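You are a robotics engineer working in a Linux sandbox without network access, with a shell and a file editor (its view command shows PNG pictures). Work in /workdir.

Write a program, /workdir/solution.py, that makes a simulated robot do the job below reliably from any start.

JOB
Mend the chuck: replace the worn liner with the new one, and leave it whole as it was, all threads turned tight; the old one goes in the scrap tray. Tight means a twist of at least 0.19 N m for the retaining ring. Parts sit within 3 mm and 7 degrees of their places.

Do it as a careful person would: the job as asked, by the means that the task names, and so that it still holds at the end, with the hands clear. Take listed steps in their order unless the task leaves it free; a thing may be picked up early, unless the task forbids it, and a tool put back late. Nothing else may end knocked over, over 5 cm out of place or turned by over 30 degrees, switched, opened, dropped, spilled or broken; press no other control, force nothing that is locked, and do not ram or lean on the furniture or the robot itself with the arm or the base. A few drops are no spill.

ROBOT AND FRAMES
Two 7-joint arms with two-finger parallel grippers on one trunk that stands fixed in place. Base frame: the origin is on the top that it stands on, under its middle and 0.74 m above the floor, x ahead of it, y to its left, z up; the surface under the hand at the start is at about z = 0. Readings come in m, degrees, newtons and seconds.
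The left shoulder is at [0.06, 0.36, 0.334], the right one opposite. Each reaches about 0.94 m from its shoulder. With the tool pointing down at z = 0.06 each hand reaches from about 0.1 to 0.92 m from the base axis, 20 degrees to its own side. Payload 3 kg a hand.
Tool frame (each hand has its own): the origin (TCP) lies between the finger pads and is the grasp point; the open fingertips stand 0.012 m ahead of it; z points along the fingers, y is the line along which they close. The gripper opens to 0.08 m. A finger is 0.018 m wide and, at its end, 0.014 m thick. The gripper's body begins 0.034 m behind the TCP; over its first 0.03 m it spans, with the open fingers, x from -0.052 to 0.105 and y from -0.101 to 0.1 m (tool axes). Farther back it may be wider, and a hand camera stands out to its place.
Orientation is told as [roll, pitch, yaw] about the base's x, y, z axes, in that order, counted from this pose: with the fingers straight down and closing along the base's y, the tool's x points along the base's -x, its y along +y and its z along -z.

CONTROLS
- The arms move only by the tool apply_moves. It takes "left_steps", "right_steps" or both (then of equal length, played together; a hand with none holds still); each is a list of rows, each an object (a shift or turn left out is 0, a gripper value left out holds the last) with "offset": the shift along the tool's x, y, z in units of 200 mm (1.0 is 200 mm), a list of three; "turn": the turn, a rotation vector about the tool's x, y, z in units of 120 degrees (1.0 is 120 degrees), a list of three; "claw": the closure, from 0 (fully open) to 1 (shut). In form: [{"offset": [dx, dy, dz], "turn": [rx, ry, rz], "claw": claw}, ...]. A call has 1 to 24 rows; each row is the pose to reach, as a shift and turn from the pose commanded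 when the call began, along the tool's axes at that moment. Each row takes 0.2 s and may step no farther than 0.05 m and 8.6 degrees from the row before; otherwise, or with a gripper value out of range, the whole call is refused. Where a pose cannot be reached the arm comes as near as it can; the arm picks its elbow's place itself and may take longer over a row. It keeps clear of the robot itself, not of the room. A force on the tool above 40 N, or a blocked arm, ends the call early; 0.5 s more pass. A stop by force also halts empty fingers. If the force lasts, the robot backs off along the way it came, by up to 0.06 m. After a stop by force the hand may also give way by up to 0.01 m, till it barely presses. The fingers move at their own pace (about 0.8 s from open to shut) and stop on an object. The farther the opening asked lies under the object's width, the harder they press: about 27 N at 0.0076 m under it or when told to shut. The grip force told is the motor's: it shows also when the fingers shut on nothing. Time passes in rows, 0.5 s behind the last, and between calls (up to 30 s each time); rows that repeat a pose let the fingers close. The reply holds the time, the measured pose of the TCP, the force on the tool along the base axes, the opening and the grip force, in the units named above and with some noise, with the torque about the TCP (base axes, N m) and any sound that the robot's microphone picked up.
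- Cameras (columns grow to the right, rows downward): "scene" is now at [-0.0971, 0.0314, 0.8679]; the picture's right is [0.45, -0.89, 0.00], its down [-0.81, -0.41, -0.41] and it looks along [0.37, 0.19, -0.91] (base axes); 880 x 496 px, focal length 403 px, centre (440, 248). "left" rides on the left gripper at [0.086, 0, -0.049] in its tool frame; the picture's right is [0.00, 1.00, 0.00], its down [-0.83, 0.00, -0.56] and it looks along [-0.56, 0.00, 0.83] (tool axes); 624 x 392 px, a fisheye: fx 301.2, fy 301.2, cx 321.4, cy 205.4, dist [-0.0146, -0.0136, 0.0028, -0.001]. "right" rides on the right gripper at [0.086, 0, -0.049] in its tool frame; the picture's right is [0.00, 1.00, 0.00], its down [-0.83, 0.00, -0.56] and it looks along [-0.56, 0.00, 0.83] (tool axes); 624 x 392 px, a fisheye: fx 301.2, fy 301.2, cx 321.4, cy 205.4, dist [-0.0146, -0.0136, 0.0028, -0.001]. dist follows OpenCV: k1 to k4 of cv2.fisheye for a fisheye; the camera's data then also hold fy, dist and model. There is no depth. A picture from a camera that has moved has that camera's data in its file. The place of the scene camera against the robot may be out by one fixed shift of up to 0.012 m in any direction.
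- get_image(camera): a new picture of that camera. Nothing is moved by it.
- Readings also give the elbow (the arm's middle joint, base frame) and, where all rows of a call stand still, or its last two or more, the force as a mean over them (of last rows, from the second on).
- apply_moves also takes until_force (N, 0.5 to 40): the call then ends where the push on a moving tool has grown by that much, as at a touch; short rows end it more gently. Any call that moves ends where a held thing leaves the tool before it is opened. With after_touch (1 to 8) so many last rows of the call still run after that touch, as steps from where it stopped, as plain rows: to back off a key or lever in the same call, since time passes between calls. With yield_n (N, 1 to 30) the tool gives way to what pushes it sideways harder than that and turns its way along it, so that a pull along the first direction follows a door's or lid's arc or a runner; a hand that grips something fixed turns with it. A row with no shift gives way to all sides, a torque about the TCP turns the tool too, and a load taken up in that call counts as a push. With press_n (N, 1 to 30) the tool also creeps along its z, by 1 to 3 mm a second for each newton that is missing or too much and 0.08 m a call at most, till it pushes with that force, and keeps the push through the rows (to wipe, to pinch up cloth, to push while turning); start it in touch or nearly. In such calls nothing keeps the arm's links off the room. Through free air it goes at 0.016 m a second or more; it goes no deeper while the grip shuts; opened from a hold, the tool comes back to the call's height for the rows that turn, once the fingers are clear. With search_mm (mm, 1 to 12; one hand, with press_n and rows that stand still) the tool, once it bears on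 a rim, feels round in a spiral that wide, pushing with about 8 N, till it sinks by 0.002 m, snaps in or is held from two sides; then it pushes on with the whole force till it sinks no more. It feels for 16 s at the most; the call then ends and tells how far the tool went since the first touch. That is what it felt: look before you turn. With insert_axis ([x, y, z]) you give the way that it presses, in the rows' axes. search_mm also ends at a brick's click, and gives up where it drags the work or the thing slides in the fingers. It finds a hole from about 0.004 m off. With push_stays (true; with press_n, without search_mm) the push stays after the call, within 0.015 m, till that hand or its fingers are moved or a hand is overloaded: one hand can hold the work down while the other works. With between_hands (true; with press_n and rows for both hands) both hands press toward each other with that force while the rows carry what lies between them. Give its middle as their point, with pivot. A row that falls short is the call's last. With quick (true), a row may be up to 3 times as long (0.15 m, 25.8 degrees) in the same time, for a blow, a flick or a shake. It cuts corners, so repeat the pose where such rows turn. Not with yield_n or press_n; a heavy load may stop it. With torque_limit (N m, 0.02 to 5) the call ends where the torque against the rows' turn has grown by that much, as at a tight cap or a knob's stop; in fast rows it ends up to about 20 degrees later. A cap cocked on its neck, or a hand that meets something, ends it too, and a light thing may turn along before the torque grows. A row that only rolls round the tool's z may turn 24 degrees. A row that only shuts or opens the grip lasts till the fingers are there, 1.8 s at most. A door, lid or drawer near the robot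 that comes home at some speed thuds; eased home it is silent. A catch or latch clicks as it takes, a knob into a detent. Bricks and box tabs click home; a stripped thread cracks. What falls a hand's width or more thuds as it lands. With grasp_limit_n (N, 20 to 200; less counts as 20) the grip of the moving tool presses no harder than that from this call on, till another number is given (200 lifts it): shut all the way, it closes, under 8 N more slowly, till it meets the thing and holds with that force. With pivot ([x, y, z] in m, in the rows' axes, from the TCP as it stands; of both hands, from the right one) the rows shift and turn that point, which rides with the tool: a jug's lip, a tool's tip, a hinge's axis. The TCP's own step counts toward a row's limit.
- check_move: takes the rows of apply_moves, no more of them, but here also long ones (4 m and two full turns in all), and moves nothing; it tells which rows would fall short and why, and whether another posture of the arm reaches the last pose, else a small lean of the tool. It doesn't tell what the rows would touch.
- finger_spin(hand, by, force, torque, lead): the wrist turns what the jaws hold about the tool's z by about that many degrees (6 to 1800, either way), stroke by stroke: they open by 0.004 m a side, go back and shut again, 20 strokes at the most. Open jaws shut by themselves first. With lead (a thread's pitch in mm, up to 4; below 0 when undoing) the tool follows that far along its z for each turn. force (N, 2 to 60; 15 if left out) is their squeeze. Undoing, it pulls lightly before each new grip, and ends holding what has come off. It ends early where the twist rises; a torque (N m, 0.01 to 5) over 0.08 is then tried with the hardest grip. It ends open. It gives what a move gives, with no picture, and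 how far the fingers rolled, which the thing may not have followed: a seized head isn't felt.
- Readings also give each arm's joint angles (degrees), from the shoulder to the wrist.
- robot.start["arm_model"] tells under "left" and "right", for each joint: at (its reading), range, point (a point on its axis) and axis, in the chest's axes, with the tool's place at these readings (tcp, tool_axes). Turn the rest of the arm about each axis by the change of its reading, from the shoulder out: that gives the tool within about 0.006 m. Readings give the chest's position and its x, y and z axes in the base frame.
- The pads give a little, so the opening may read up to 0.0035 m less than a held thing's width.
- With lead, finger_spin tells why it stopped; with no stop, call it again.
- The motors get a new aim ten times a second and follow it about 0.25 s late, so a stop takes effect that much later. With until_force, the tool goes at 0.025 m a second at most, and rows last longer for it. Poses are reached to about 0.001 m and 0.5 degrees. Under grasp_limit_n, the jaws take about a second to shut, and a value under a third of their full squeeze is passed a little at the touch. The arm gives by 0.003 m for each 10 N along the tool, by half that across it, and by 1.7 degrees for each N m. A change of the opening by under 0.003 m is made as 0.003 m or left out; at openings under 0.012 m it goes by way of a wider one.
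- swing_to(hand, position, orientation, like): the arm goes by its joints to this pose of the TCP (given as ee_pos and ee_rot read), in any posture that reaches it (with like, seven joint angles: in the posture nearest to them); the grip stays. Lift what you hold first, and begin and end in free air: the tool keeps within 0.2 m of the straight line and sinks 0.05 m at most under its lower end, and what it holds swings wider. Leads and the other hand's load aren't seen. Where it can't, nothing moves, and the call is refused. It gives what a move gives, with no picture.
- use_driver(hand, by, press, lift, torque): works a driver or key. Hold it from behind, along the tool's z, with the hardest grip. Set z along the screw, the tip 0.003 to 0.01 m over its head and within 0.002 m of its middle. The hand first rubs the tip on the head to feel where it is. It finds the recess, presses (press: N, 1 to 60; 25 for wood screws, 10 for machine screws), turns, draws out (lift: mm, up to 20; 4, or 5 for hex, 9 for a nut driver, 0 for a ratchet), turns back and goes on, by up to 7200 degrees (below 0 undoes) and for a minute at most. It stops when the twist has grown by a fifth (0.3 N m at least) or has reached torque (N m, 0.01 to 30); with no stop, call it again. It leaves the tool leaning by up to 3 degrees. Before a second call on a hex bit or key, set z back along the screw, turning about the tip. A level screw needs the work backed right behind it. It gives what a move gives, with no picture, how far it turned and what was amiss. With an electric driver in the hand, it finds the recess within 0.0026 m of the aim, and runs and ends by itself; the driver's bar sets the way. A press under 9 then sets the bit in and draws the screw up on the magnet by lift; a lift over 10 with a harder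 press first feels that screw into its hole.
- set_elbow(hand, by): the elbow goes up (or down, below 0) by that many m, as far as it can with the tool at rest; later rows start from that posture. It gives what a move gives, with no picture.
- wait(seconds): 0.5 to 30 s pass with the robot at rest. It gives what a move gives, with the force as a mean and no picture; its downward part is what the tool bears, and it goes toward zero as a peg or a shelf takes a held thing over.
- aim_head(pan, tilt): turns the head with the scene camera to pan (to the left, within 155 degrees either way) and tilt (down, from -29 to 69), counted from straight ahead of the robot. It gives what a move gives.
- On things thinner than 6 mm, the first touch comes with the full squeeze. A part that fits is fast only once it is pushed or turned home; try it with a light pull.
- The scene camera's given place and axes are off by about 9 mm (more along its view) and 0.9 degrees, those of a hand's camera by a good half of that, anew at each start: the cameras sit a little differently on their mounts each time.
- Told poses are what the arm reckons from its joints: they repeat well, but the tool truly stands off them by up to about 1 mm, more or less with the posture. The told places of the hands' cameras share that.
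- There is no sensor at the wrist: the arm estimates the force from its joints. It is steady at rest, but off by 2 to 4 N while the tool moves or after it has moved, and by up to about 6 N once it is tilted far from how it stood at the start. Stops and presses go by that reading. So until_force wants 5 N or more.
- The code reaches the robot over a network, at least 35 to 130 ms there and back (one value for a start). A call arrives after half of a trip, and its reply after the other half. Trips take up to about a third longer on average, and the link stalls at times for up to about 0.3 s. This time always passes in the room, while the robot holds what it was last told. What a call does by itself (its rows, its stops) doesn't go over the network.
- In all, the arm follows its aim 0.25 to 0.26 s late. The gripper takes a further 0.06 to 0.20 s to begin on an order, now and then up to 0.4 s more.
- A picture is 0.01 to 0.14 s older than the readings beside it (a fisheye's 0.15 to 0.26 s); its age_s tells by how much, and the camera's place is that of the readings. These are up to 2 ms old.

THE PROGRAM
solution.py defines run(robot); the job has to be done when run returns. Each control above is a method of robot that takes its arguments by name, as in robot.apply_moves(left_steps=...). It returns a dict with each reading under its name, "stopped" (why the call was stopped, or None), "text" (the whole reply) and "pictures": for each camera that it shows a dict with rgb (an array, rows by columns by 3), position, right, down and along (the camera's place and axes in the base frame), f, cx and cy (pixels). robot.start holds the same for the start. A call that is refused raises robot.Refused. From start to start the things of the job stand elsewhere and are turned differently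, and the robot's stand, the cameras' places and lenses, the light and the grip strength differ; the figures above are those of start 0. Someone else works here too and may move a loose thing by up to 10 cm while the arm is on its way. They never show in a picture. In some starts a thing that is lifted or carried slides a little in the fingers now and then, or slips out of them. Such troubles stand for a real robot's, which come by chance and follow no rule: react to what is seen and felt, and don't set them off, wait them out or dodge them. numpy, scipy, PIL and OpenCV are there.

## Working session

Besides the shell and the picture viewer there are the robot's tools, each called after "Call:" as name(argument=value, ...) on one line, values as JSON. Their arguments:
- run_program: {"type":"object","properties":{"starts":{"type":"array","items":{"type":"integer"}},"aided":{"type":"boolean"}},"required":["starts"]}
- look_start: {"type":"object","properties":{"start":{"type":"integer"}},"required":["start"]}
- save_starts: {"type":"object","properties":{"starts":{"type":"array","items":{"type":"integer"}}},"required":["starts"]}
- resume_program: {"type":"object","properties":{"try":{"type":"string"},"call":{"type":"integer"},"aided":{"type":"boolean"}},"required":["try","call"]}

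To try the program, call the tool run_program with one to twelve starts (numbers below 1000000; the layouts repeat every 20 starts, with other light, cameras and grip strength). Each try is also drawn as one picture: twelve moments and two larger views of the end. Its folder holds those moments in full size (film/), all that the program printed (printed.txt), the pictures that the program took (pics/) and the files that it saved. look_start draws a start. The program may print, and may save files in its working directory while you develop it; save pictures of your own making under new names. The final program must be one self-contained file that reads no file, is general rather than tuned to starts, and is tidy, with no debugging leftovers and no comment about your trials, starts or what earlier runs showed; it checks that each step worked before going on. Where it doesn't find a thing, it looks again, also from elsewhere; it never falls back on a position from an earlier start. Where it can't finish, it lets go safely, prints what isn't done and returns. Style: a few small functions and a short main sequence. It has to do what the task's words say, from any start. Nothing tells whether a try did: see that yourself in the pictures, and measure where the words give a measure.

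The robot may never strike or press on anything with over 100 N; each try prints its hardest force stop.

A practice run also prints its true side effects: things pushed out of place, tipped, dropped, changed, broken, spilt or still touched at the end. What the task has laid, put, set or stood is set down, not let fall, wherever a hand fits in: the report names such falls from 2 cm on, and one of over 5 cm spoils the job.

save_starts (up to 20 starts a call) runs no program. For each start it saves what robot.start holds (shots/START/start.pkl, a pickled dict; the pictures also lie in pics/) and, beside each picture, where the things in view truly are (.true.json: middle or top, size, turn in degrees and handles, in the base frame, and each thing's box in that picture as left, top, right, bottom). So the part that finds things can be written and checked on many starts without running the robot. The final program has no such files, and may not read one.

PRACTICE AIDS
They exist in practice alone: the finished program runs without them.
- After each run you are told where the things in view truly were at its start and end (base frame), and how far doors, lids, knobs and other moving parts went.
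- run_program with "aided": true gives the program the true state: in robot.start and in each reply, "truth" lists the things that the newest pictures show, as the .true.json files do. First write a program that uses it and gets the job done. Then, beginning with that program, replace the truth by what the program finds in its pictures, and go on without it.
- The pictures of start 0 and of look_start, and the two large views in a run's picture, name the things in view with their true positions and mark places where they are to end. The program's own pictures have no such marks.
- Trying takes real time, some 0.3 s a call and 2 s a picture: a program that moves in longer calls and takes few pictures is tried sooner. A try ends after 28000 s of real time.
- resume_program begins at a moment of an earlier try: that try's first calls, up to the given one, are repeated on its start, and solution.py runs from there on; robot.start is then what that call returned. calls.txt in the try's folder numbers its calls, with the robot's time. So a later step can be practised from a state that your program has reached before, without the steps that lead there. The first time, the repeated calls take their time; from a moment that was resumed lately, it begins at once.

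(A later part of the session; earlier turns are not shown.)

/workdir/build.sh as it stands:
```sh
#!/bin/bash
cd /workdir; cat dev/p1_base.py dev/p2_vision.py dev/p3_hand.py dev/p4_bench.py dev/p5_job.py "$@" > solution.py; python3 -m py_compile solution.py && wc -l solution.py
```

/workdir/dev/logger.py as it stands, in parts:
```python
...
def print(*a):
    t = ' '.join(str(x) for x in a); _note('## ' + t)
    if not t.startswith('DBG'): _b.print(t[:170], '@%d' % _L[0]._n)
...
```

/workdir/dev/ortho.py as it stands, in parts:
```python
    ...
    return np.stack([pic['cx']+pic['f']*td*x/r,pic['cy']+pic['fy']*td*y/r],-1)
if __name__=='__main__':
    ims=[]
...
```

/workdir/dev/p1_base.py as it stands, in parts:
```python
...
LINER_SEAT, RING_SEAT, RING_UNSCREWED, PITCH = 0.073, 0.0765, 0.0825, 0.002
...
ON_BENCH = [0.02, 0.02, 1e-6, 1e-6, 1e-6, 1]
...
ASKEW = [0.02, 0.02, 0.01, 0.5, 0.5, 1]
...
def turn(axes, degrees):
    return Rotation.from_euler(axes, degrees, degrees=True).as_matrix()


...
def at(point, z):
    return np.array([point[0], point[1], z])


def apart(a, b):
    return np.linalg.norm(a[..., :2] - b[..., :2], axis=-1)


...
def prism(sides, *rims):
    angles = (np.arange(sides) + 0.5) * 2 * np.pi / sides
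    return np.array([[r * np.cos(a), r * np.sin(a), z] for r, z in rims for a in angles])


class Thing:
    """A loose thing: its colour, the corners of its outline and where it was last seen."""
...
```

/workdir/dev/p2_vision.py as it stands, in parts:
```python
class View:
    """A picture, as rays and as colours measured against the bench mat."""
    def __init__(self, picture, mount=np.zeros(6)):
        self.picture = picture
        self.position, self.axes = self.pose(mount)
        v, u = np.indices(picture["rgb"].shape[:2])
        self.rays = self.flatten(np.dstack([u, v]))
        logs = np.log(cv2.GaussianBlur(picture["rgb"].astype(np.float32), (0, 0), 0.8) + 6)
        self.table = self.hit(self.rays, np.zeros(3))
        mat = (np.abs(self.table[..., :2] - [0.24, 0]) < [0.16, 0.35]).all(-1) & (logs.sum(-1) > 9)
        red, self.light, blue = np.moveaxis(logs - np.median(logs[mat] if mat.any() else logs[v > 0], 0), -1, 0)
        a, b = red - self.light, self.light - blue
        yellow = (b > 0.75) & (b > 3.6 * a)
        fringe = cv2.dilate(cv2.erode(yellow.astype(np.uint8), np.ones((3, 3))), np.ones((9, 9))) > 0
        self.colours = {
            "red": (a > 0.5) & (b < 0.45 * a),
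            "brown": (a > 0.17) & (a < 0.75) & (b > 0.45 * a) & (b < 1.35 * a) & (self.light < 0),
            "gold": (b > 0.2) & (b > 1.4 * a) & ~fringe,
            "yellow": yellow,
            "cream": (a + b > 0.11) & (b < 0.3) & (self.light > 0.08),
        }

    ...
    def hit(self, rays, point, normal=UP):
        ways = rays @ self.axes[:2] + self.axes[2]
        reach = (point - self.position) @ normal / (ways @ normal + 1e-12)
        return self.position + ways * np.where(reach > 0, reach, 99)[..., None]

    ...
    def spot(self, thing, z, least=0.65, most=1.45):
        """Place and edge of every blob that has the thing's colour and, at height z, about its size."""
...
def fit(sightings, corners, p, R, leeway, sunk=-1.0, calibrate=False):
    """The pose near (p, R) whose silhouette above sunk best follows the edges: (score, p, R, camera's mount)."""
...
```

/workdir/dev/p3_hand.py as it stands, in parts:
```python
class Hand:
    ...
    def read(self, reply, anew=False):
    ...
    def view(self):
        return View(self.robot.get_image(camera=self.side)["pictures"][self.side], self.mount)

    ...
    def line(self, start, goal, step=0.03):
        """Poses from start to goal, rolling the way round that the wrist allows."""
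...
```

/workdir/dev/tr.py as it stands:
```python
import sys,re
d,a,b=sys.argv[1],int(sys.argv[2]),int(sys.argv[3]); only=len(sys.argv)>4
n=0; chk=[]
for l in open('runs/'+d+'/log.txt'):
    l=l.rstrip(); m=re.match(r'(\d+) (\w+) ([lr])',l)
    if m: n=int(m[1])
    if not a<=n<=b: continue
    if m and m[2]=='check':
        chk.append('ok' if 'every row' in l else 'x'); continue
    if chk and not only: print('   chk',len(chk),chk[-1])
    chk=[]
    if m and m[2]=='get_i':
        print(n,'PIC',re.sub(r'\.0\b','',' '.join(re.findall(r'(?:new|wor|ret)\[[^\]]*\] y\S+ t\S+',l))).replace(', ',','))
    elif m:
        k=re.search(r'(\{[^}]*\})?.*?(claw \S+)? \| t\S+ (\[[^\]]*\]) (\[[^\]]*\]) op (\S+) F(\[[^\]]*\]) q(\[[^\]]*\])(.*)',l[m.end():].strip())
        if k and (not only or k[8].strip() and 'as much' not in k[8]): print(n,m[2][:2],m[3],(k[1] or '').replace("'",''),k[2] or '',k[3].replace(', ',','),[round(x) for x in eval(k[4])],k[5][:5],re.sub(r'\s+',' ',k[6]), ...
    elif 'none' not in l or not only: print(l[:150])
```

```bash
cd /workdir && python3 dev/tr.py 028_start4 110 372 x | cut -c1-200 | grep -v "LOOK scrap\|DBG"
```

```text
## scrap_worn_liner: DROP worn liner
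119 PIC new[0.365,-0.089,0.013] y85 t0 ret[0.289,-0.165,0.015] y-89 t180 wor[0.28,-0.04,0.081] y-90 t35
   LOOK worn liner [ 0.2816 -0.0356  0.0855] yaw41.4 lean34 moved 79.3
133 PIC new[0.365,-0.089,0.013] y85 t0 ret[0.289,-0.165,0.015] y-89 t180 wor[0.183,0.159,0.06] y-36 t36
140 PIC new[0.365,-0.089,0.013] y85 t0 ret[0.289,-0.165,0.015] y-89 t180 wor[0.178,0.153,0.017] y-31 t0
143 PIC new[0.365,-0.089,0.013] y85 t0 ret[0.289,-0.165,0.015] y-89 t180 wor[0.178,0.153,0.017] y-31 t0
   LOOK worn liner [0.1776 0.1533 0.017 ] yaw-32.4 lean0 moved 14.8
149 PIC new[0.365,-0.089,0.013] y85 t0 ret[0.289,-0.165,0.015] y-89 t180 wor[0.178,0.153,0.017] y-31 t0
   LOOK new liner [ 0.3652 -0.0882  0.013 ] yaw25.1 lean0 moved 2.0
154 PIC new[0.365,-0.089,0.013] y85 t0 ret[0.289,-0.165,0.015] y-89 t180 wor[0.178,0.153,0.017] y-31 t0
   LOOK new liner [ 0.3648 -0.0893  0.013 ] yaw25.5 lean0 moved 1.1
162 ap l {press_n: 6, search_mm: 3}  [0.2792,-0.04,0.0909] [0, 1, 0] 0.022 [1 0 1] [ 81 13 -18 145 12 22 52]  the left tool went since the first touch: [0.0, 0.001, -0.0105] / STOP 2 (left hand): it s
167 PIC new[0.28,-0.04,0.073] y91 t0 ret[0.289,-0.165,0.015] y-89 t180 wor[0.178,0.153,0.017] y-31 t0
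170 PIC new[0.28,-0.04,0.073] y91 t0 ret[0.289,-0.165,0.015] y-89 t180 wor[0.178,0.153,0.017] y-31 t0
173 PIC new[0.28,-0.04,0.073] y91 t0 ret[0.289,-0.165,0.015] y-89 t180 wor[0.178,0.153,0.017] y-31 t0
   SURVEY new liner [ 0.2802 -0.0408  0.0724] yaw30.4 lean0
176 PIC new[0.28,-0.04,0.073] y91 t0 ret[0.289,-0.165,0.015] y-89 t180 wor[0.178,0.153,0.017] y-31 t0
   LOOK ring [ 0.288  -0.1658  0.0145] yaw179.6 lean180 moved 1.0
183 PIC new[0.28,-0.04,0.073] y91 t0 ret[0.289,-0.165,0.015] y-89 t180 wor[0.178,0.153,0.017] y-31 t0
   LOOK ring [ 0.2883 -0.1654  0.0145] yaw-176.5 lean180 moved 0.5
193 PIC new[0.28,-0.04,0.073] y91 t0 ret[0.298,-0.186,0.071] y3 t95 wor[0.178,0.153,0.017] y-31 t0
196 ap l {until_force: 5}  [0.2978,-0.1913,0.0385] [0, 57, -90] 0.055 [-1 -3 -4] [ 75 84 -6 28 -12 122 -21]  left hand out of reach, approached as far as the arm can: row 13 (row 13: the arm would mee
200 PIC new[0.28,-0.04,0.073] y91 t0 ret[0.282,-0.187,0.028] y-1 t90 wor[0.178,0.153,0.017] y-31 t0
   LOOK ring [ 0.2814 -0.1875  0.0279] yaw-91.6 lean90 moved 17.8
207 PIC new[0.28,-0.04,0.073] y91 t0 ret[0.282,-0.187,0.028] y-1 t90 wor[0.178,0.153,0.017] y-31 t0
   LOOK ring [ 0.2818 -0.1892  0.0279] yaw-90.3 lean90 moved 1.8
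215 PIC new[0.28,-0.04,0.073] y91 t0 ret[0.3,-0.186,0.061] y-28 t165 wor[0.178,0.153,0.017] y-31 t0
222 PIC new[0.28,-0.04,0.073] y91 t0 ret[0.299,-0.183,0.015] y-28 t180 wor[0.178,0.153,0.017] y-31 t0
   LOOK ring [ 0.2986 -0.1826  0.0145] yaw179.7 lean180 moved 8.7
229 PIC new[0.28,-0.04,0.073] y91 t0 ret[0.299,-0.183,0.015] y-28 t180 wor[0.178,0.153,0.017] y-31 t0
   LOOK ring [ 0.2983 -0.1835  0.0145] yaw-174.3 lean180 moved 0.9
239 PIC new[0.28,-0.04,0.073] y91 t0 ret[0.298,-0.186,0.071] y9 t95 wor[0.178,0.153,0.017] y-31 t0
246 PIC new[0.28,-0.04,0.073] y91 t0 ret[0.311,-0.188,0.028] y0 t90 wor[0.178,0.153,0.017] y-31 t0
   LOOK ring [ 0.3112 -0.1879  0.0279] yaw-89.3 lean90 moved 13.0
253 PIC new[0.28,-0.04,0.073] y91 t0 ret[0.311,-0.188,0.028] y0 t90 wor[0.178,0.153,0.017] y-31 t0
   LOOK ring [ 0.3112 -0.1902  0.0279] yaw-88.7 lean90 moved 2.3
260 PIC new[0.28,-0.04,0.073] y91 t0 ret[0.322,-0.186,0.06] y6 t165 wor[0.178,0.153,0.017] y-31 t0
267 PIC new[0.28,-0.04,0.073] y91 t0 ret[0.323,-0.185,0.015] y8 t180 wor[0.178,0.153,0.017] y-31 t0
   LOOK ring [ 0.3227 -0.1858  0.0145] yaw-174.9 lean180 moved 8.5
274 PIC new[0.28,-0.04,0.073] y91 t0 ret[0.323,-0.185,0.015] y8 t180 wor[0.178,0.153,0.017] y-31 t0
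   LOOK ring [ 0.323  -0.186   0.0145] yaw161.4 lean180 moved 0.4
281 PIC new[0.28,-0.04,0.073] y91 t0 ret[0.322,-0.186,0.071] y-26 t95 wor[0.178,0.153,0.017] y-31 t0
291 PIC new[0.28,-0.04,0.073] y91 t0 ret[0.337,-0.197,0.028] y-30 t90 wor[0.178,0.153,0.017] y-31 t0
   LOOK ring [ 0.3368 -0.1974  0.0279] yaw-118.9 lean90 moved 19.2
298 PIC new[0.28,-0.04,0.073] y91 t0 ret[0.337,-0.197,0.028] y-30 t90 wor[0.178,0.153,0.017] y-31 t0
   LOOK ring [ 0.336  -0.1986  0.0279] yaw-119.0 lean90 moved 1.5
305 PIC new[0.28,-0.04,0.073] y91 t0 ret[0.345,-0.21,0.061] y-30 t165 wor[0.178,0.153,0.017] y-31 t0
312 PIC new[0.28,-0.04,0.073] y91 t0 ret[0.345,-0.211,0.015] y-31 t180 wor[0.178,0.153,0.017] y-31 t0
   LOOK ring [ 0.3437 -0.2111  0.0145] yaw-175.8 lean180 moved 8.2
319 PIC new[0.28,-0.04,0.073] y91 t0 ret[0.345,-0.211,0.015] y-31 t180 wor[0.178,0.153,0.017] y-31 t0
   LOOK ring [ 0.3449 -0.2114  0.0145] yaw173.1 lean180 moved 1.3
330 PIC new[0.28,-0.04,0.073] y91 t0 ret[0.345,-0.211,0.071] y-120 t95 wor[0.178,0.153,0.017] y-31 t0
338 PIC new[0.28,-0.04,0.073] y91 t0 ret[0.343,-0.211,0.028] y-120 t90 wor[0.178,0.153,0.017] y-31 t0
   LOOK ring [ 0.3425 -0.2095  0.0279] yaw-30.0 lean90 moved 2.6
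345 PIC new[0.28,-0.04,0.073] y91 t0 ret[0.343,-0.211,0.028] y-120 t90 wor[0.178,0.153,0.017] y-31 t0
   LOOK ring [ 0.3419 -0.2115  0.0279] yaw150.0 lean90 moved 2.0
352 PIC new[0.28,-0.04,0.073] y91 t0 ret[0.345,-0.212,0.062] y-116 t15 wor[0.178,0.153,0.017] y-31 t0
360 PIC new[0.28,-0.04,0.073] y91 t0 ret[0.349,-0.205,0.015] y-117 t0 wor[0.178,0.153,0.017] y-31 t0
   LOOK ring [ 0.3485 -0.2047  0.0145] yaw-1.8 lean0 moved 9.2
365 PIC new[0.28,-0.04,0.073] y91 t0 ret[0.349,-0.205,0.015] y-117 t0 wor[0.178,0.153,0.017] y-31 t0
   LOOK ring [ 0.3485 -0.2058  0.0145] yaw-2.6 lean0 moved 1.2
## screw_ring_on: DROP ring
```

```bash
cd /workdir && python3 dev/tr.py 028_start13 200 328 x | cut -c1-200 | grep -v "LOOK scrap"; echo; python3 dev/tr.py 028_start8 190 220 x | cut -c1-200
```

```text
## screw_ring_on: DROP ring
205 PIC new[0.23,-0.04,0.073] y90 t0 ret[0.279,-0.132,0.015] y-161 t180 wor[0.218,0.213,0.017] y-29 t0
## DBG flange -0.06 1.0
   LOOK ring [ 0.2783 -0.1344  0.0145] yaw178.0 lean180 moved 106.1
213 PIC new[0.23,-0.04,0.073] y90 t0 ret[0.279,-0.132,0.015] y-161 t180 wor[0.218,0.213,0.017] y-29 t0
## DBG flange -0.26 1.0
   LOOK ring [ 0.2779 -0.1324  0.0145] yaw178.0 lean180 moved 2.0
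235 PIC new[0.23,-0.04,0.073] y90 t0 ret[0.252,-0.186,0.071] y-2 t95 wor[0.218,0.213,0.017] y-29 t0
251 PIC new[0.23,-0.04,0.073] y90 t0 ret[0.255,-0.188,0.028] y0 t90 wor[0.218,0.213,0.017] y-29 t0
## DBG flange -0.62 0.0
   LOOK ring [ 0.2555 -0.1889  0.0279] yaw-90.8 lean90 moved 4.4
258 PIC new[0.23,-0.04,0.073] y90 t0 ret[0.255,-0.188,0.028] y0 t90 wor[0.218,0.213,0.017] y-29 t0
## DBG flange -0.07 0.0
   LOOK ring [ 0.2545 -0.19    0.0279] yaw-90.6 lean90 moved 1.5
266 PIC new[0.23,-0.04,0.073] y90 t0 ret[0.344,-0.261,0.06] y58 t165 wor[0.218,0.213,0.017] y-29 t0
274 PIC new[0.23,-0.04,0.073] y90 t0 ret[0.346,-0.261,0.015] y57 t180 wor[0.218,0.213,0.017] y-29 t0
## DBG flange 0.09 1.0
   LOOK ring [ 0.3453 -0.2609  0.0145] yaw-179.7 lean180 moved 8.4
282 PIC new[0.23,-0.04,0.073] y90 t0 ret[0.346,-0.261,0.015] y57 t180 wor[0.218,0.213,0.017] y-29 t0
## DBG flange -0.28 1.0
   LOOK ring [ 0.3458 -0.2605  0.0145] yaw-179.9 lean180 moved 0.5
304 PIC new[0.23,-0.04,0.073] y90 t0 ret[0.322,-0.26,0.069] y-123 t95 wor[0.218,0.213,0.017] y-29 t0
320 PIC new[0.23,-0.04,0.073] y90 t0 ret[0.322,-0.257,0.028] y-120 t90 wor[0.218,0.213,0.017] y-29 t0
## DBG flange -0.11 -0.0
   LOOK ring [ 0.3217 -0.2546  0.0279] yaw-30.7 lean90 moved 6.2
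## screw_ring_on: neither hand can get at the ring

## fit_new_liner: DROP new liner
196 PIC new[0.33,-0.091,0.082] y97 t39 ret[0.375,0.022,0.015] y15 t180 wor[0.204,0.074,0.017] y-21 t0
   LOOK new liner [ 0.3314 -0.0875  0.0811] yaw20.4 lean0 moved 68.2
201 PIC new[0.33,-0.091,0.082] y97 t39 ret[0.375,0.022,0.015] y15 t180 wor[0.204,0.074,0.017] y-21 t0
   LOOK new liner [ 0.3308 -0.0879  0.0817] yaw25.1 lean0 moved 1.0
209 ap l {press_n: 6, search_mm: 3}  [0.3276,-0.0859,0.0914] [0, -1, -122] 0.023 [0 0 1] [ 55 20 4 134 -2 26 -62]  the left tool went since the first touch: [-0.0017, 0.0049, 0.0001] / STOP 2 (left ha
213 PIC new[0.33,-0.09,0.081] y96 t37 ret[0.375,0.022,0.015] y15 t180 wor[0.204,0.074,0.017] y-21 t0
216 PIC new[0.33,-0.09,0.081] y96 t37 ret[0.375,0.022,0.015] y15 t180 wor[0.204,0.074,0.017] y-21 t0
219 PIC new[0.33,-0.09,0.081] y96 t37 ret[0.375,0.022,0.015] y15 t180 wor[0.204,0.074,0.017] y-21 t0
## fit_new_liner: the new liner does not sit straight on the chuck
```

```bash
cd /workdir
cat > dev/crops.py <<'E'
import sys,pickle,cv2,numpy as np
exec(open('dev/p1_base.py').read()); exec(open('dev/p2_vision.py').read())
def proj(pic,P):
    A=np.array([pic[k] for k in('right','down','along')]); l=(np.atleast_2d(P)-pic['position'])@A.T
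    r=np.hypot(l[:,0],l[:,1]); th=np.arctan2(r,l[:,2]); d=th*np.polyval([*pic['dist'][::-1],1],th**2)
    return np.c_[pic['cx']+pic['f']*d*l[:,0]/r,pic['cy']+pic['fy']*d*l[:,1]/r]
if __name__=='__main__':
    name=sys.argv[1]; ims=[]
    for f in sys.argv[2:]:
        r,n=f.split(':'); d=pickle.load(open('runs/%s/shot%03d.pkl'%(r,int(n)),'rb'))
        t=[x for x in d['truth'] if x['name'].startswith(name)][0]; u,v=proj(d['pic'],np.array(t['centre']))[0].astype(int)
        im=cv2.copyMakeBorder(d['pic']['rgb'],100,100,100,100,0)[v+10:v+190,u+10:u+190]
        im=cv2.resize(im,(320,320),interpolation=cv2.INTER_CUBIC)[:,:,::-1].copy()
        cv2.putText(im,'%s y%d t%d'%(f[4:],t['yaw'],t['tilt']),(4,14),0,0.45,(0,255,255),1); ims.append(im)
    while len(ims)%4: ims.append(ims[0]*0)
    cv2.imwrite('/tmp/a.png',np.vstack([np.hstack(ims[k:k+4]) for k in range(0,len(ims),4)]))
E
python3 dev/crops.py ret 028_start4:176 028_start4:183 028_start4:200 028_start4:207 028_start4:338 028_start4:345 028_start4:360 028_start4:365 028_start13:205 028_start13:251 028_start13:258 028_start13:320; grep flange runs/028_start4/log.txt | cut -c14-30 | tr '\n' '|'
```

```text
 2.35 1.0| -0.07 1.0| 0.00 1.0| -0.30 1.0| -0.73 0.0| -0.05 0.0| 0.06 1.0| -0.38 1.0| -0.83 0.0| -0.00 0.0| 0.02 1.0| -0.45 1.0| -0.71 0.0| -0.19 0.0| 0.03 1.0| -0.38 1.0| -0.10 0.0| -0.43 -0.0| 2.43 1.0| 1.28 1.0| 0.27 0.0| 0.42 -0.0| 0.47 -0.0| 0.51 -0.0| 0.46 -0.0|
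```

View /tmp/a.png

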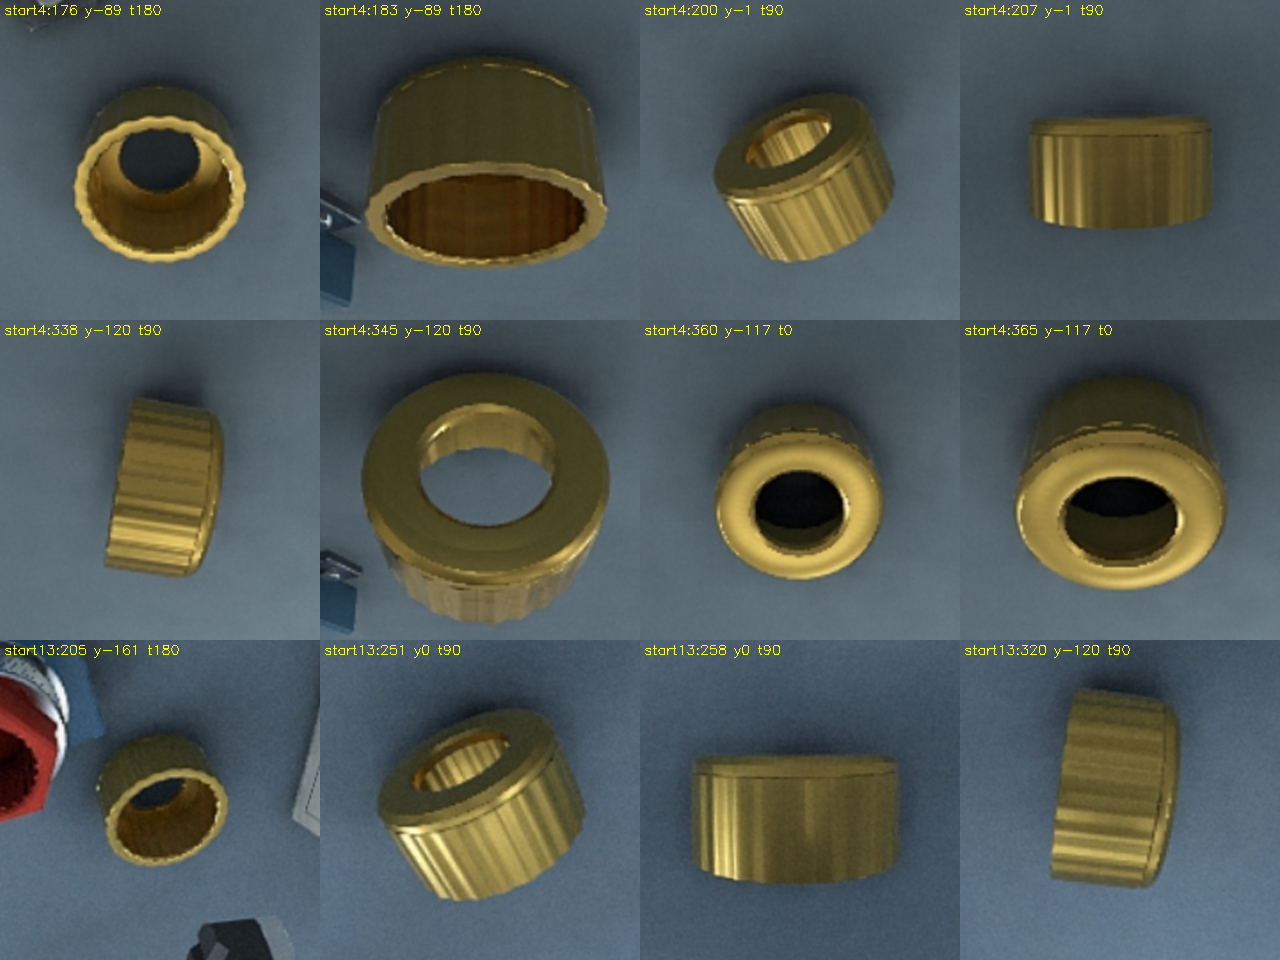

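```bash
cd /workdir && cat > dev/tf.py <<'E'
import sys,pickle,glob,cv2,numpy as np
from scipy.ndimage import maximum
exec(open('dev/p1_base.py').read()); exec(open('dev/p2_vision.py').read())
ring = Thing("ring", "gold", prism(32, (0.028, -0.0145), (0.028, 0.013), (0.0265, 0.0145)))
def cue(view,p,R):
    way=(view.position-p)/np.linalg.norm(view.position-p); near=np.sign(way@R[:,2])
    face = p + near * 0.0145 * R[:, 2]
    way=(view.position-face)/np.linalg.norm(view.position-face)
    x, y, _ = np.moveaxis((view.hit(view.rays, face, R[:, 2]) - face) @ R, -1, 0)
    r, sector = np.hypot(x, y), (np.arctan2(y, x) * 8 / np.pi % 16).astype(int) + 1
    edges = np.hypot(*np.gradient(view.light))
    return near*way@R[:,2],[np.median(maximum(edges, sector * (np.abs(r - radius) < 0.0015), np.arange(1, 17))) for radius in (0.0145,0.0225)]
res=[]
for f in sorted(sum([glob.glob('runs/%s/shot*.pkl'%g) for g in sys.argv[1:]],[])):
    d=pickle.load(open(f,'rb'))
    t=[x for x in d['truth'] or [] if x['name'].startswith('ret')]
    if d['cam']=='scene' or not t: continue
    t=t[0]; c=np.array(t['centre']); tcp=np.array(d['last'][d['cam']+'_ee_pos'])
    if np.linalg.norm(c-tcp)<0.02 or apart(c,tcp)>0.12: continue
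    if t['tilt']==0 and c[2]>0.07 and np.random.rand()<0.8: continue
    v=View(d['pic']); best=(0,)
    for p,edge in v.spot(ring,c[2],most=1.6):
        if apart(p,c)>0.04: continue
        starts=[np.eye(3)] if t['tilt'] in(0,180) else [turn('yz',[90,y]) for y in (0,45,90,135)]
        for R in starts: best=max(best,fit([(v,edge)],ring.corners,at(p,c[2]),R,ON_BENCH if t['tilt'] in (0,90,180) else ASKEW)[:3],key=lambda r:r[0])
    if best[0]<0.33: print(f,'nofit',t['tilt'],round(best[0],2)); continue
    cs,(a,b)=cue(v,*best[1:]); res.append((t['tilt'],c[2]>0.06,cs,a,b,f[5:-4]))
for k in sorted(set(r[:2] for r in res)):
    print(k,' '.join('%.1f(%.2f%s)'%(r[3]/max(r[4],1e-3),r[2],'' if k[0] in(0,180) else ' '+r[5][9:].replace('/shot',':')) for r in sorted(res,key=lambda r:r[3]/max(r[4],1e-3)) if r[:2]==k))
E
python3 dev/tf.py '028*' '026*'
```

```text
runs/026_start1/shot127.pkl nofit 0 0.19
runs/026_start1/shot147.pkl nofit 0 0.33
runs/026_start1/shot152.pkl nofit 0 0.28
runs/026_start11/shot208.pkl nofit 0 0.32
runs/026_start14/shot011.pkl nofit 0 0.28
runs/026_start15/shot011.pkl nofit 0 0.28
runs/026_start17/shot104.pkl nofit 0 0.23
runs/026_start18/shot014.pkl nofit 0 0.26
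runs/028_start13/shot274.pkl nofit 180 0.29
runs/028_start17/shot156.pkl nofit 0 0.24
runs/028_start17/shot159.pkl nofit 0 0.14
runs/028_start4/shot028.pkl nofit 0 0.27
runs/028_start4/shot154.pkl nofit 180 0.32
runs/028_start4/shot360.pkl nofit 0 0.25
runs/028_start4/shot365.pkl nofit 0 0.31
runs/028_start5/shot017.pkl nofit 0 0.22
runs/028_start8/shot138.pkl nofit 180 0.3
runs/028_start8/shot223.pkl nofit 180 0
runs/028_start8/shot228.pkl nofit 180 0
runs/028_start8/shot250.pkl nofit 180 0
runs/028_start8/shot255.pkl nofit 180 0
runs/028_start8/shot277.pkl nofit 180 0
runs/028_start8/shot282.pkl nofit 180 0
runs/028_start8/shot304.pkl nofit 180 0
runs/028_start8/shot309.pkl nofit 180 0
(0, np.False_) 3.7(0.71) 4.6(0.74) 4.6(0.72) 5.3(0.71) 6.1(0.86) 6.3(0.85) 6.4(0.71) 6.5(0.85) 6.7(0.86) 7.0(0.84) 7.1(0.83) 7.8(0.86) 7.9(0.71) 8.0(0.84) 8.0(0.74) 8.2(0.77) 8.3(0.71) 8.5(0.84) 8.6(0.84) 8.7(0.74) 8.9(0.71) 9.0(0.84) 9.4(0.84) 9.5(0.86) 9.9(0.74) 12.5(0.72) 12.5(0.87) 12.6(0.65) 13.4(0.70) 13.6(0.76) 14.2(0.87) 14.7(0.84) 14.8(0.65) 15.7(0.83) 17.4(0.73) 17.7(0.83) 17.9(0.84) 19.1(0.84) 20.0(0.95) 22.0(0.71) 28.3(0.83) 30.4(0.82) 35.4(0.63)
(0, np.True_) 4.5(0.77) 9.1(0.80) 9.2(0.75) 9.4(0.75) 9.5(0.80) 10.8(0.80) 10.8(0.73) 12.1(0.77) 12.6(0.77) 12.9(0.87) 13.8(0.73) 14.5(0.84) 14.6(0.78) 14.9(0.79) 15.2(0.73) 16.0(0.80) 18.1(0.77) 20.2(0.79) 20.5(0.76) 24.0(0.79) 24.1(0.80) 25.8(0.76) 26.5(0.79) 27.2(0.76) 30.6(0.72) 31.6(0.76) 35.6(0.78)
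(90, np.False_) 0.0(0.01 13:334) 0.0(0.01 13:348) 0.0(0.01 13:362) 0.0(0.00 13:376) 0.0(0.01 4:207) 0.0(0.01 4:253) 0.0(0.01 4:298) 0.0(-0.00 4:338) 0.5(0.03 13:258) 0.7(0.47 4:345) 0.9(-0.04 13:320) 1.2(0.39 4:200) 2.4(0.45 4:291) 2.5(0.44 4:246) 5.7(0.40 13:251)
(180, np.False_) 0.0(0.97) 0.1(0.84) 0.1(0.84) 0.1(0.70) 0.2(0.84) 0.2(0.84) 0.2(0.52) 0.2(0.59) 0.2(0.59) 0.3(0.45) 0.3(0.68) 0.3(0.96) 0.4(0.60) 1.0(0.41) 1.2(0.38) 1.5(0.37) 1.7(0.38)
```

```bash
cd /workdir && cat > dev/mounts.py <<'E'
import pickle,glob,os
_M={}
def mount_of(f,cam):
    d=os.path.dirname(f)
    if (d,cam) not in _M:
        S=[]
        for g in sorted(glob.glob(d+'/shot*.pkl')):
            s=pickle.load(open(g,'rb'))
            if s['cam']==cam and len(S)<3:
                c=np.array([x for x in s['truth'] if x['name'].startswith('ret')][0]['centre']); v=View(s['pic'])
                S+=[(v,e) for p,e in v.spot(ring,RING_SEAT) if apart(p,c)<0.05][:1]
                if len(S)==3: break
        _M[d,cam]=fit(S,ring.corners,at(c,RING_SEAT),np.eye(3),[0.02,0.02,1e-6,1e-6,1e-6,1],-1,True)[3]
    return _M[d,cam]
E
python3 - <<'E'
s=open('/workdir/dev/tf.py').read()
s=s.replace("res=[]","exec(open('dev/mounts.py').read())\nres=[]").replace("View(d['pic']);","View(d['pic'],mount_of(f,d['cam']));")
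s=s.replace("cs,(a,b)=cue(v,*best[1:]);","cs,(a,b)=cue(v,*best[1:]); t['tilt']==90 and cs>0.2 and print(f,np.round(best[1]-c,4),round(best[0],2),np.round(best[2][:,2],2),round(a,3),round(b,3));")
open('/workdir/dev/tf.py','w').write(s)
E
python3 dev/tf.py '028_start4' '028_start13' '028_start8' '026_start1?'
```

```text
runs/026_start17/shot104.pkl nofit 0 0.22
runs/028_start13/shot251.pkl [ 0.0005 -0.0008  0.    ] 0.9 [0.01 1.   0.  ] 0.207 0.038
runs/028_start4/shot154.pkl nofit 180 0.33
runs/028_start4/shot200.pkl [-0.0006 -0.0004  0.    ] 0.88 [0.03 1.   0.  ] 0.176 0.026
runs/028_start4/shot246.pkl [0.0002 0.0002 0.    ] 0.89 [-0.01  1.    0.  ] 0.216 0.022
runs/028_start4/shot291.pkl [-0.0001 -0.0003  0.    ] 0.91 [0.48 0.88 0.  ] 0.205 0.023
runs/028_start4/shot345.pkl [-0.0009 -0.0005 -0.    ] 0.76 [-0.87  0.5  -0.  ] 0.237 0.025
runs/028_start8/shot223.pkl nofit 180 0
runs/028_start8/shot228.pkl nofit 180 0
runs/028_start8/shot250.pkl nofit 180 0
runs/028_start8/shot277.pkl nofit 180 0
runs/028_start8/shot282.pkl nofit 180 0
runs/028_start8/shot304.pkl nofit 180 0
runs/028_start8/shot309.pkl nofit 180 0
(0, np.False_) 4.1(0.74) 6.0(0.87) 8.2(0.84) 8.6(0.84) 9.0(0.86) 9.2(0.86) 9.9(0.75) 10.9(0.72) 11.2(0.66) 11.4(0.72) 12.6(0.73) 12.8(0.87) 12.9(0.72) 13.6(0.76) 13.6(0.83) 14.4(0.71) 14.9(0.84) 16.5(0.73) 17.1(0.84) 19.2(0.85) 21.9(0.72) 30.5(0.84) 32.3(0.82)
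(0, np.True_) 9.3(0.80) 10.3(0.51) 11.4(0.80) 11.5(0.80) 12.0(0.80) 12.3(0.77) 14.7(0.76) 14.8(0.80) 15.1(0.78) 15.6(0.78) 19.6(0.77) 20.4(0.80) 22.1(0.82) 26.5(0.77) 32.6(0.78) 39.1(0.80)
(90, np.False_) 0.0(0.02 13:258) 0.0(0.02 4:207) 0.0(0.02 4:253) 0.0(0.02 4:298) 0.7(-0.05 13:320) 0.9(-0.02 13:376) 0.9(-0.02 13:362) 1.0(-0.01 13:334) 1.2(-0.01 13:348) 5.4(0.40 13:251) 6.9(0.44 4:200) 8.8(0.47 4:291) 9.6(0.84 4:345) 9.8(0.44 4:246) 36.3(0.01 4:338)
(180, np.False_) 0.0(0.97) 0.0(0.97) 0.1(0.84) 0.1(0.85) 0.1(0.85) 0.1(0.69) 0.1(0.84) 0.1(0.39) 0.2(0.61) 0.2(0.70) 0.2(0.40) 0.2(0.86) 0.2(0.60) 0.2(0.40) 0.2(0.59) 0.2(0.43) 0.2(0.52) 0.3(0.45) 0.3(0.92) 0.4(0.96)
```

```bash
cd /workdir && python3 - <<'E'
import pickle,glob,cv2,numpy as np
exec(open('dev/p1_base.py').read()); exec(open('dev/p2_vision.py').read())
ims=[]
for r in ['028_start4','026_start18']:
    d=pickle.load(open('runs/%s/shot006.pkl'%r,'rb')); pic=d['pic']
    c=np.array([x for x in d['truth'] if x['name'].startswith('ret')][0]['centre'])
    print([(x['name'],np.round(np.array(x['centre'])-c*[1,1,0],3),x.get('size')) for x in d['truth'] if 'bin' in x['name'] or 'leaf' in x['name']])
    X,Y=np.meshgrid(np.arange(0.5,-0.6,-0.002),np.arange(0.8,-0.8,-0.002),indexing='ij')
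    P=np.dstack([X+c[0],Y+c[1],0*X]); A=np.array([pic[k] for k in('right','down','along')]); l=(P-pic['position'])@A.T
    im=cv2.remap(pic['rgb'],(pic['cx']+pic['f']*l[...,0]/l[...,2]).astype('f'),(pic['cy']+pic['f']*l[...,1]/l[...,2]).astype('f'),1)[:,:,::-1].copy()
    for x in np.arange(-0.5,0.5,0.1): v=int((0.5-x)/0.002); cv2.line(im,(0,v),(800,v),(0,255,0),1); cv2.putText(im,'%.1f'%x,(0,v),0,0.4,(0,255,255))
    for y in np.arange(-0.7,0.8,0.1): u=int((0.8-y)/0.002); cv2.line(im,(u,0),(u,550),(0,160,0),1); cv2.putText(im,'%.1f'%y,(u,545),0,0.4,(0,255,255))
    ims.append(im)
cv2.imwrite('/tmp/a.png',np.hstack(ims))
E
python3 dev/tr.py 028_start4 370 392 | cut -c1-190
```

```text
[]
[]
370 ap l  claw 0.00 [0.2791,-0.041,0.1152] [0, 0, -106] 0.080 [0 0 1] [ 53 9 8 146 -3 26 -43] 
## screw_ring_on: DROP ring
371 ap l  claw 0.03 [0.2791,-0.0412,0.1151] [0, 0, -106] 0.080 [0 0 1] [ 53 9 8 146 -3 26 -43] 
   chk 1 ok
373 ap l   [0.2778,-0.0419,0.1509] [0, 0, -106] 0.080 [-1 0 0] [ 53 4 9 146 -1 31 -44] 
374 PIC new[0.28,-0.04,0.073] y90 t0 ret[0.63,-0.506,0.028] y137 t90 wor[0.178,0.153,0.017] y-31 t0
## DBG flange 0.27 0.0
   LOOK ring [ 0.6302 -0.5029  0.0279] yaw-128.2 lean90 moved 580.3
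   chk 1 ok
376 ap l   [0.279,-0.0408,0.1504] [0, 0, -106] 0.080 [-1 0 0] [ 53 4 9 146 -1 31 -44] 
   chk 1 x
378 ap l   [0.3087,-0.0914,0.3309] [0, 0, -106] 0.080 [-1 -1 1] [ 51 -5 10 125 1 61 -46] 
   chk 1 ok
382 ap r   [0.2797,-0.0418,0.1505] [0, 0, 100] 0.059 [-1 0 1] [ 55 -7 1 159 1 28 -46] 
   chk 1 ok
384 ap r  claw 0.05 [0.2797,-0.0417,0.1504] [0, 0, 100] 0.075 [-1 0 1] [ 55 -7 1 158 0 28 -46] 
385 ap r   [0.4585,-0.2817,0.0859] [0, -14, 75] 0.075 [0 1 1] [ 27 9 -13 154 54 18 -112] 
386 ap r   [0.621,-0.501,0.0851] [0, -27, 52] 0.075 [1 1 1] [ 6 30 -25 121 66 41 -122]  STOP 17 (right hand): F passed its limit at 40 N (the readings are from after the stop)
## screw_ring_on: the right hand was held up: stopped in row 17 (right hand): the force on the tool passed its limit at 40 N (the readings are from af
387 ap r  claw 0.03 [0.621,-0.5001,0.0861] [0, -27, 52] 0.075 [-1 0 1] [ 6 30 -25 121 66 41 -122] 
388 ap r   [0.4536,-0.2264,0.1293] [0, -13, 78] 0.075 [0 1 0] [ 35 1 -16 156 33 20 -90] 
389 ap r   [0.3091,0.0095,0.165] [0, 0, 101] 0.075 [-2 2 1] [ 58 0 -2 148 0 32 -45] 
390 ap r   [0.3096,0.0093,0.3309] [0, 0, 101] 0.075 [-2 3 1] [ 60 -18 -4 138 -1 60 -44] 
```

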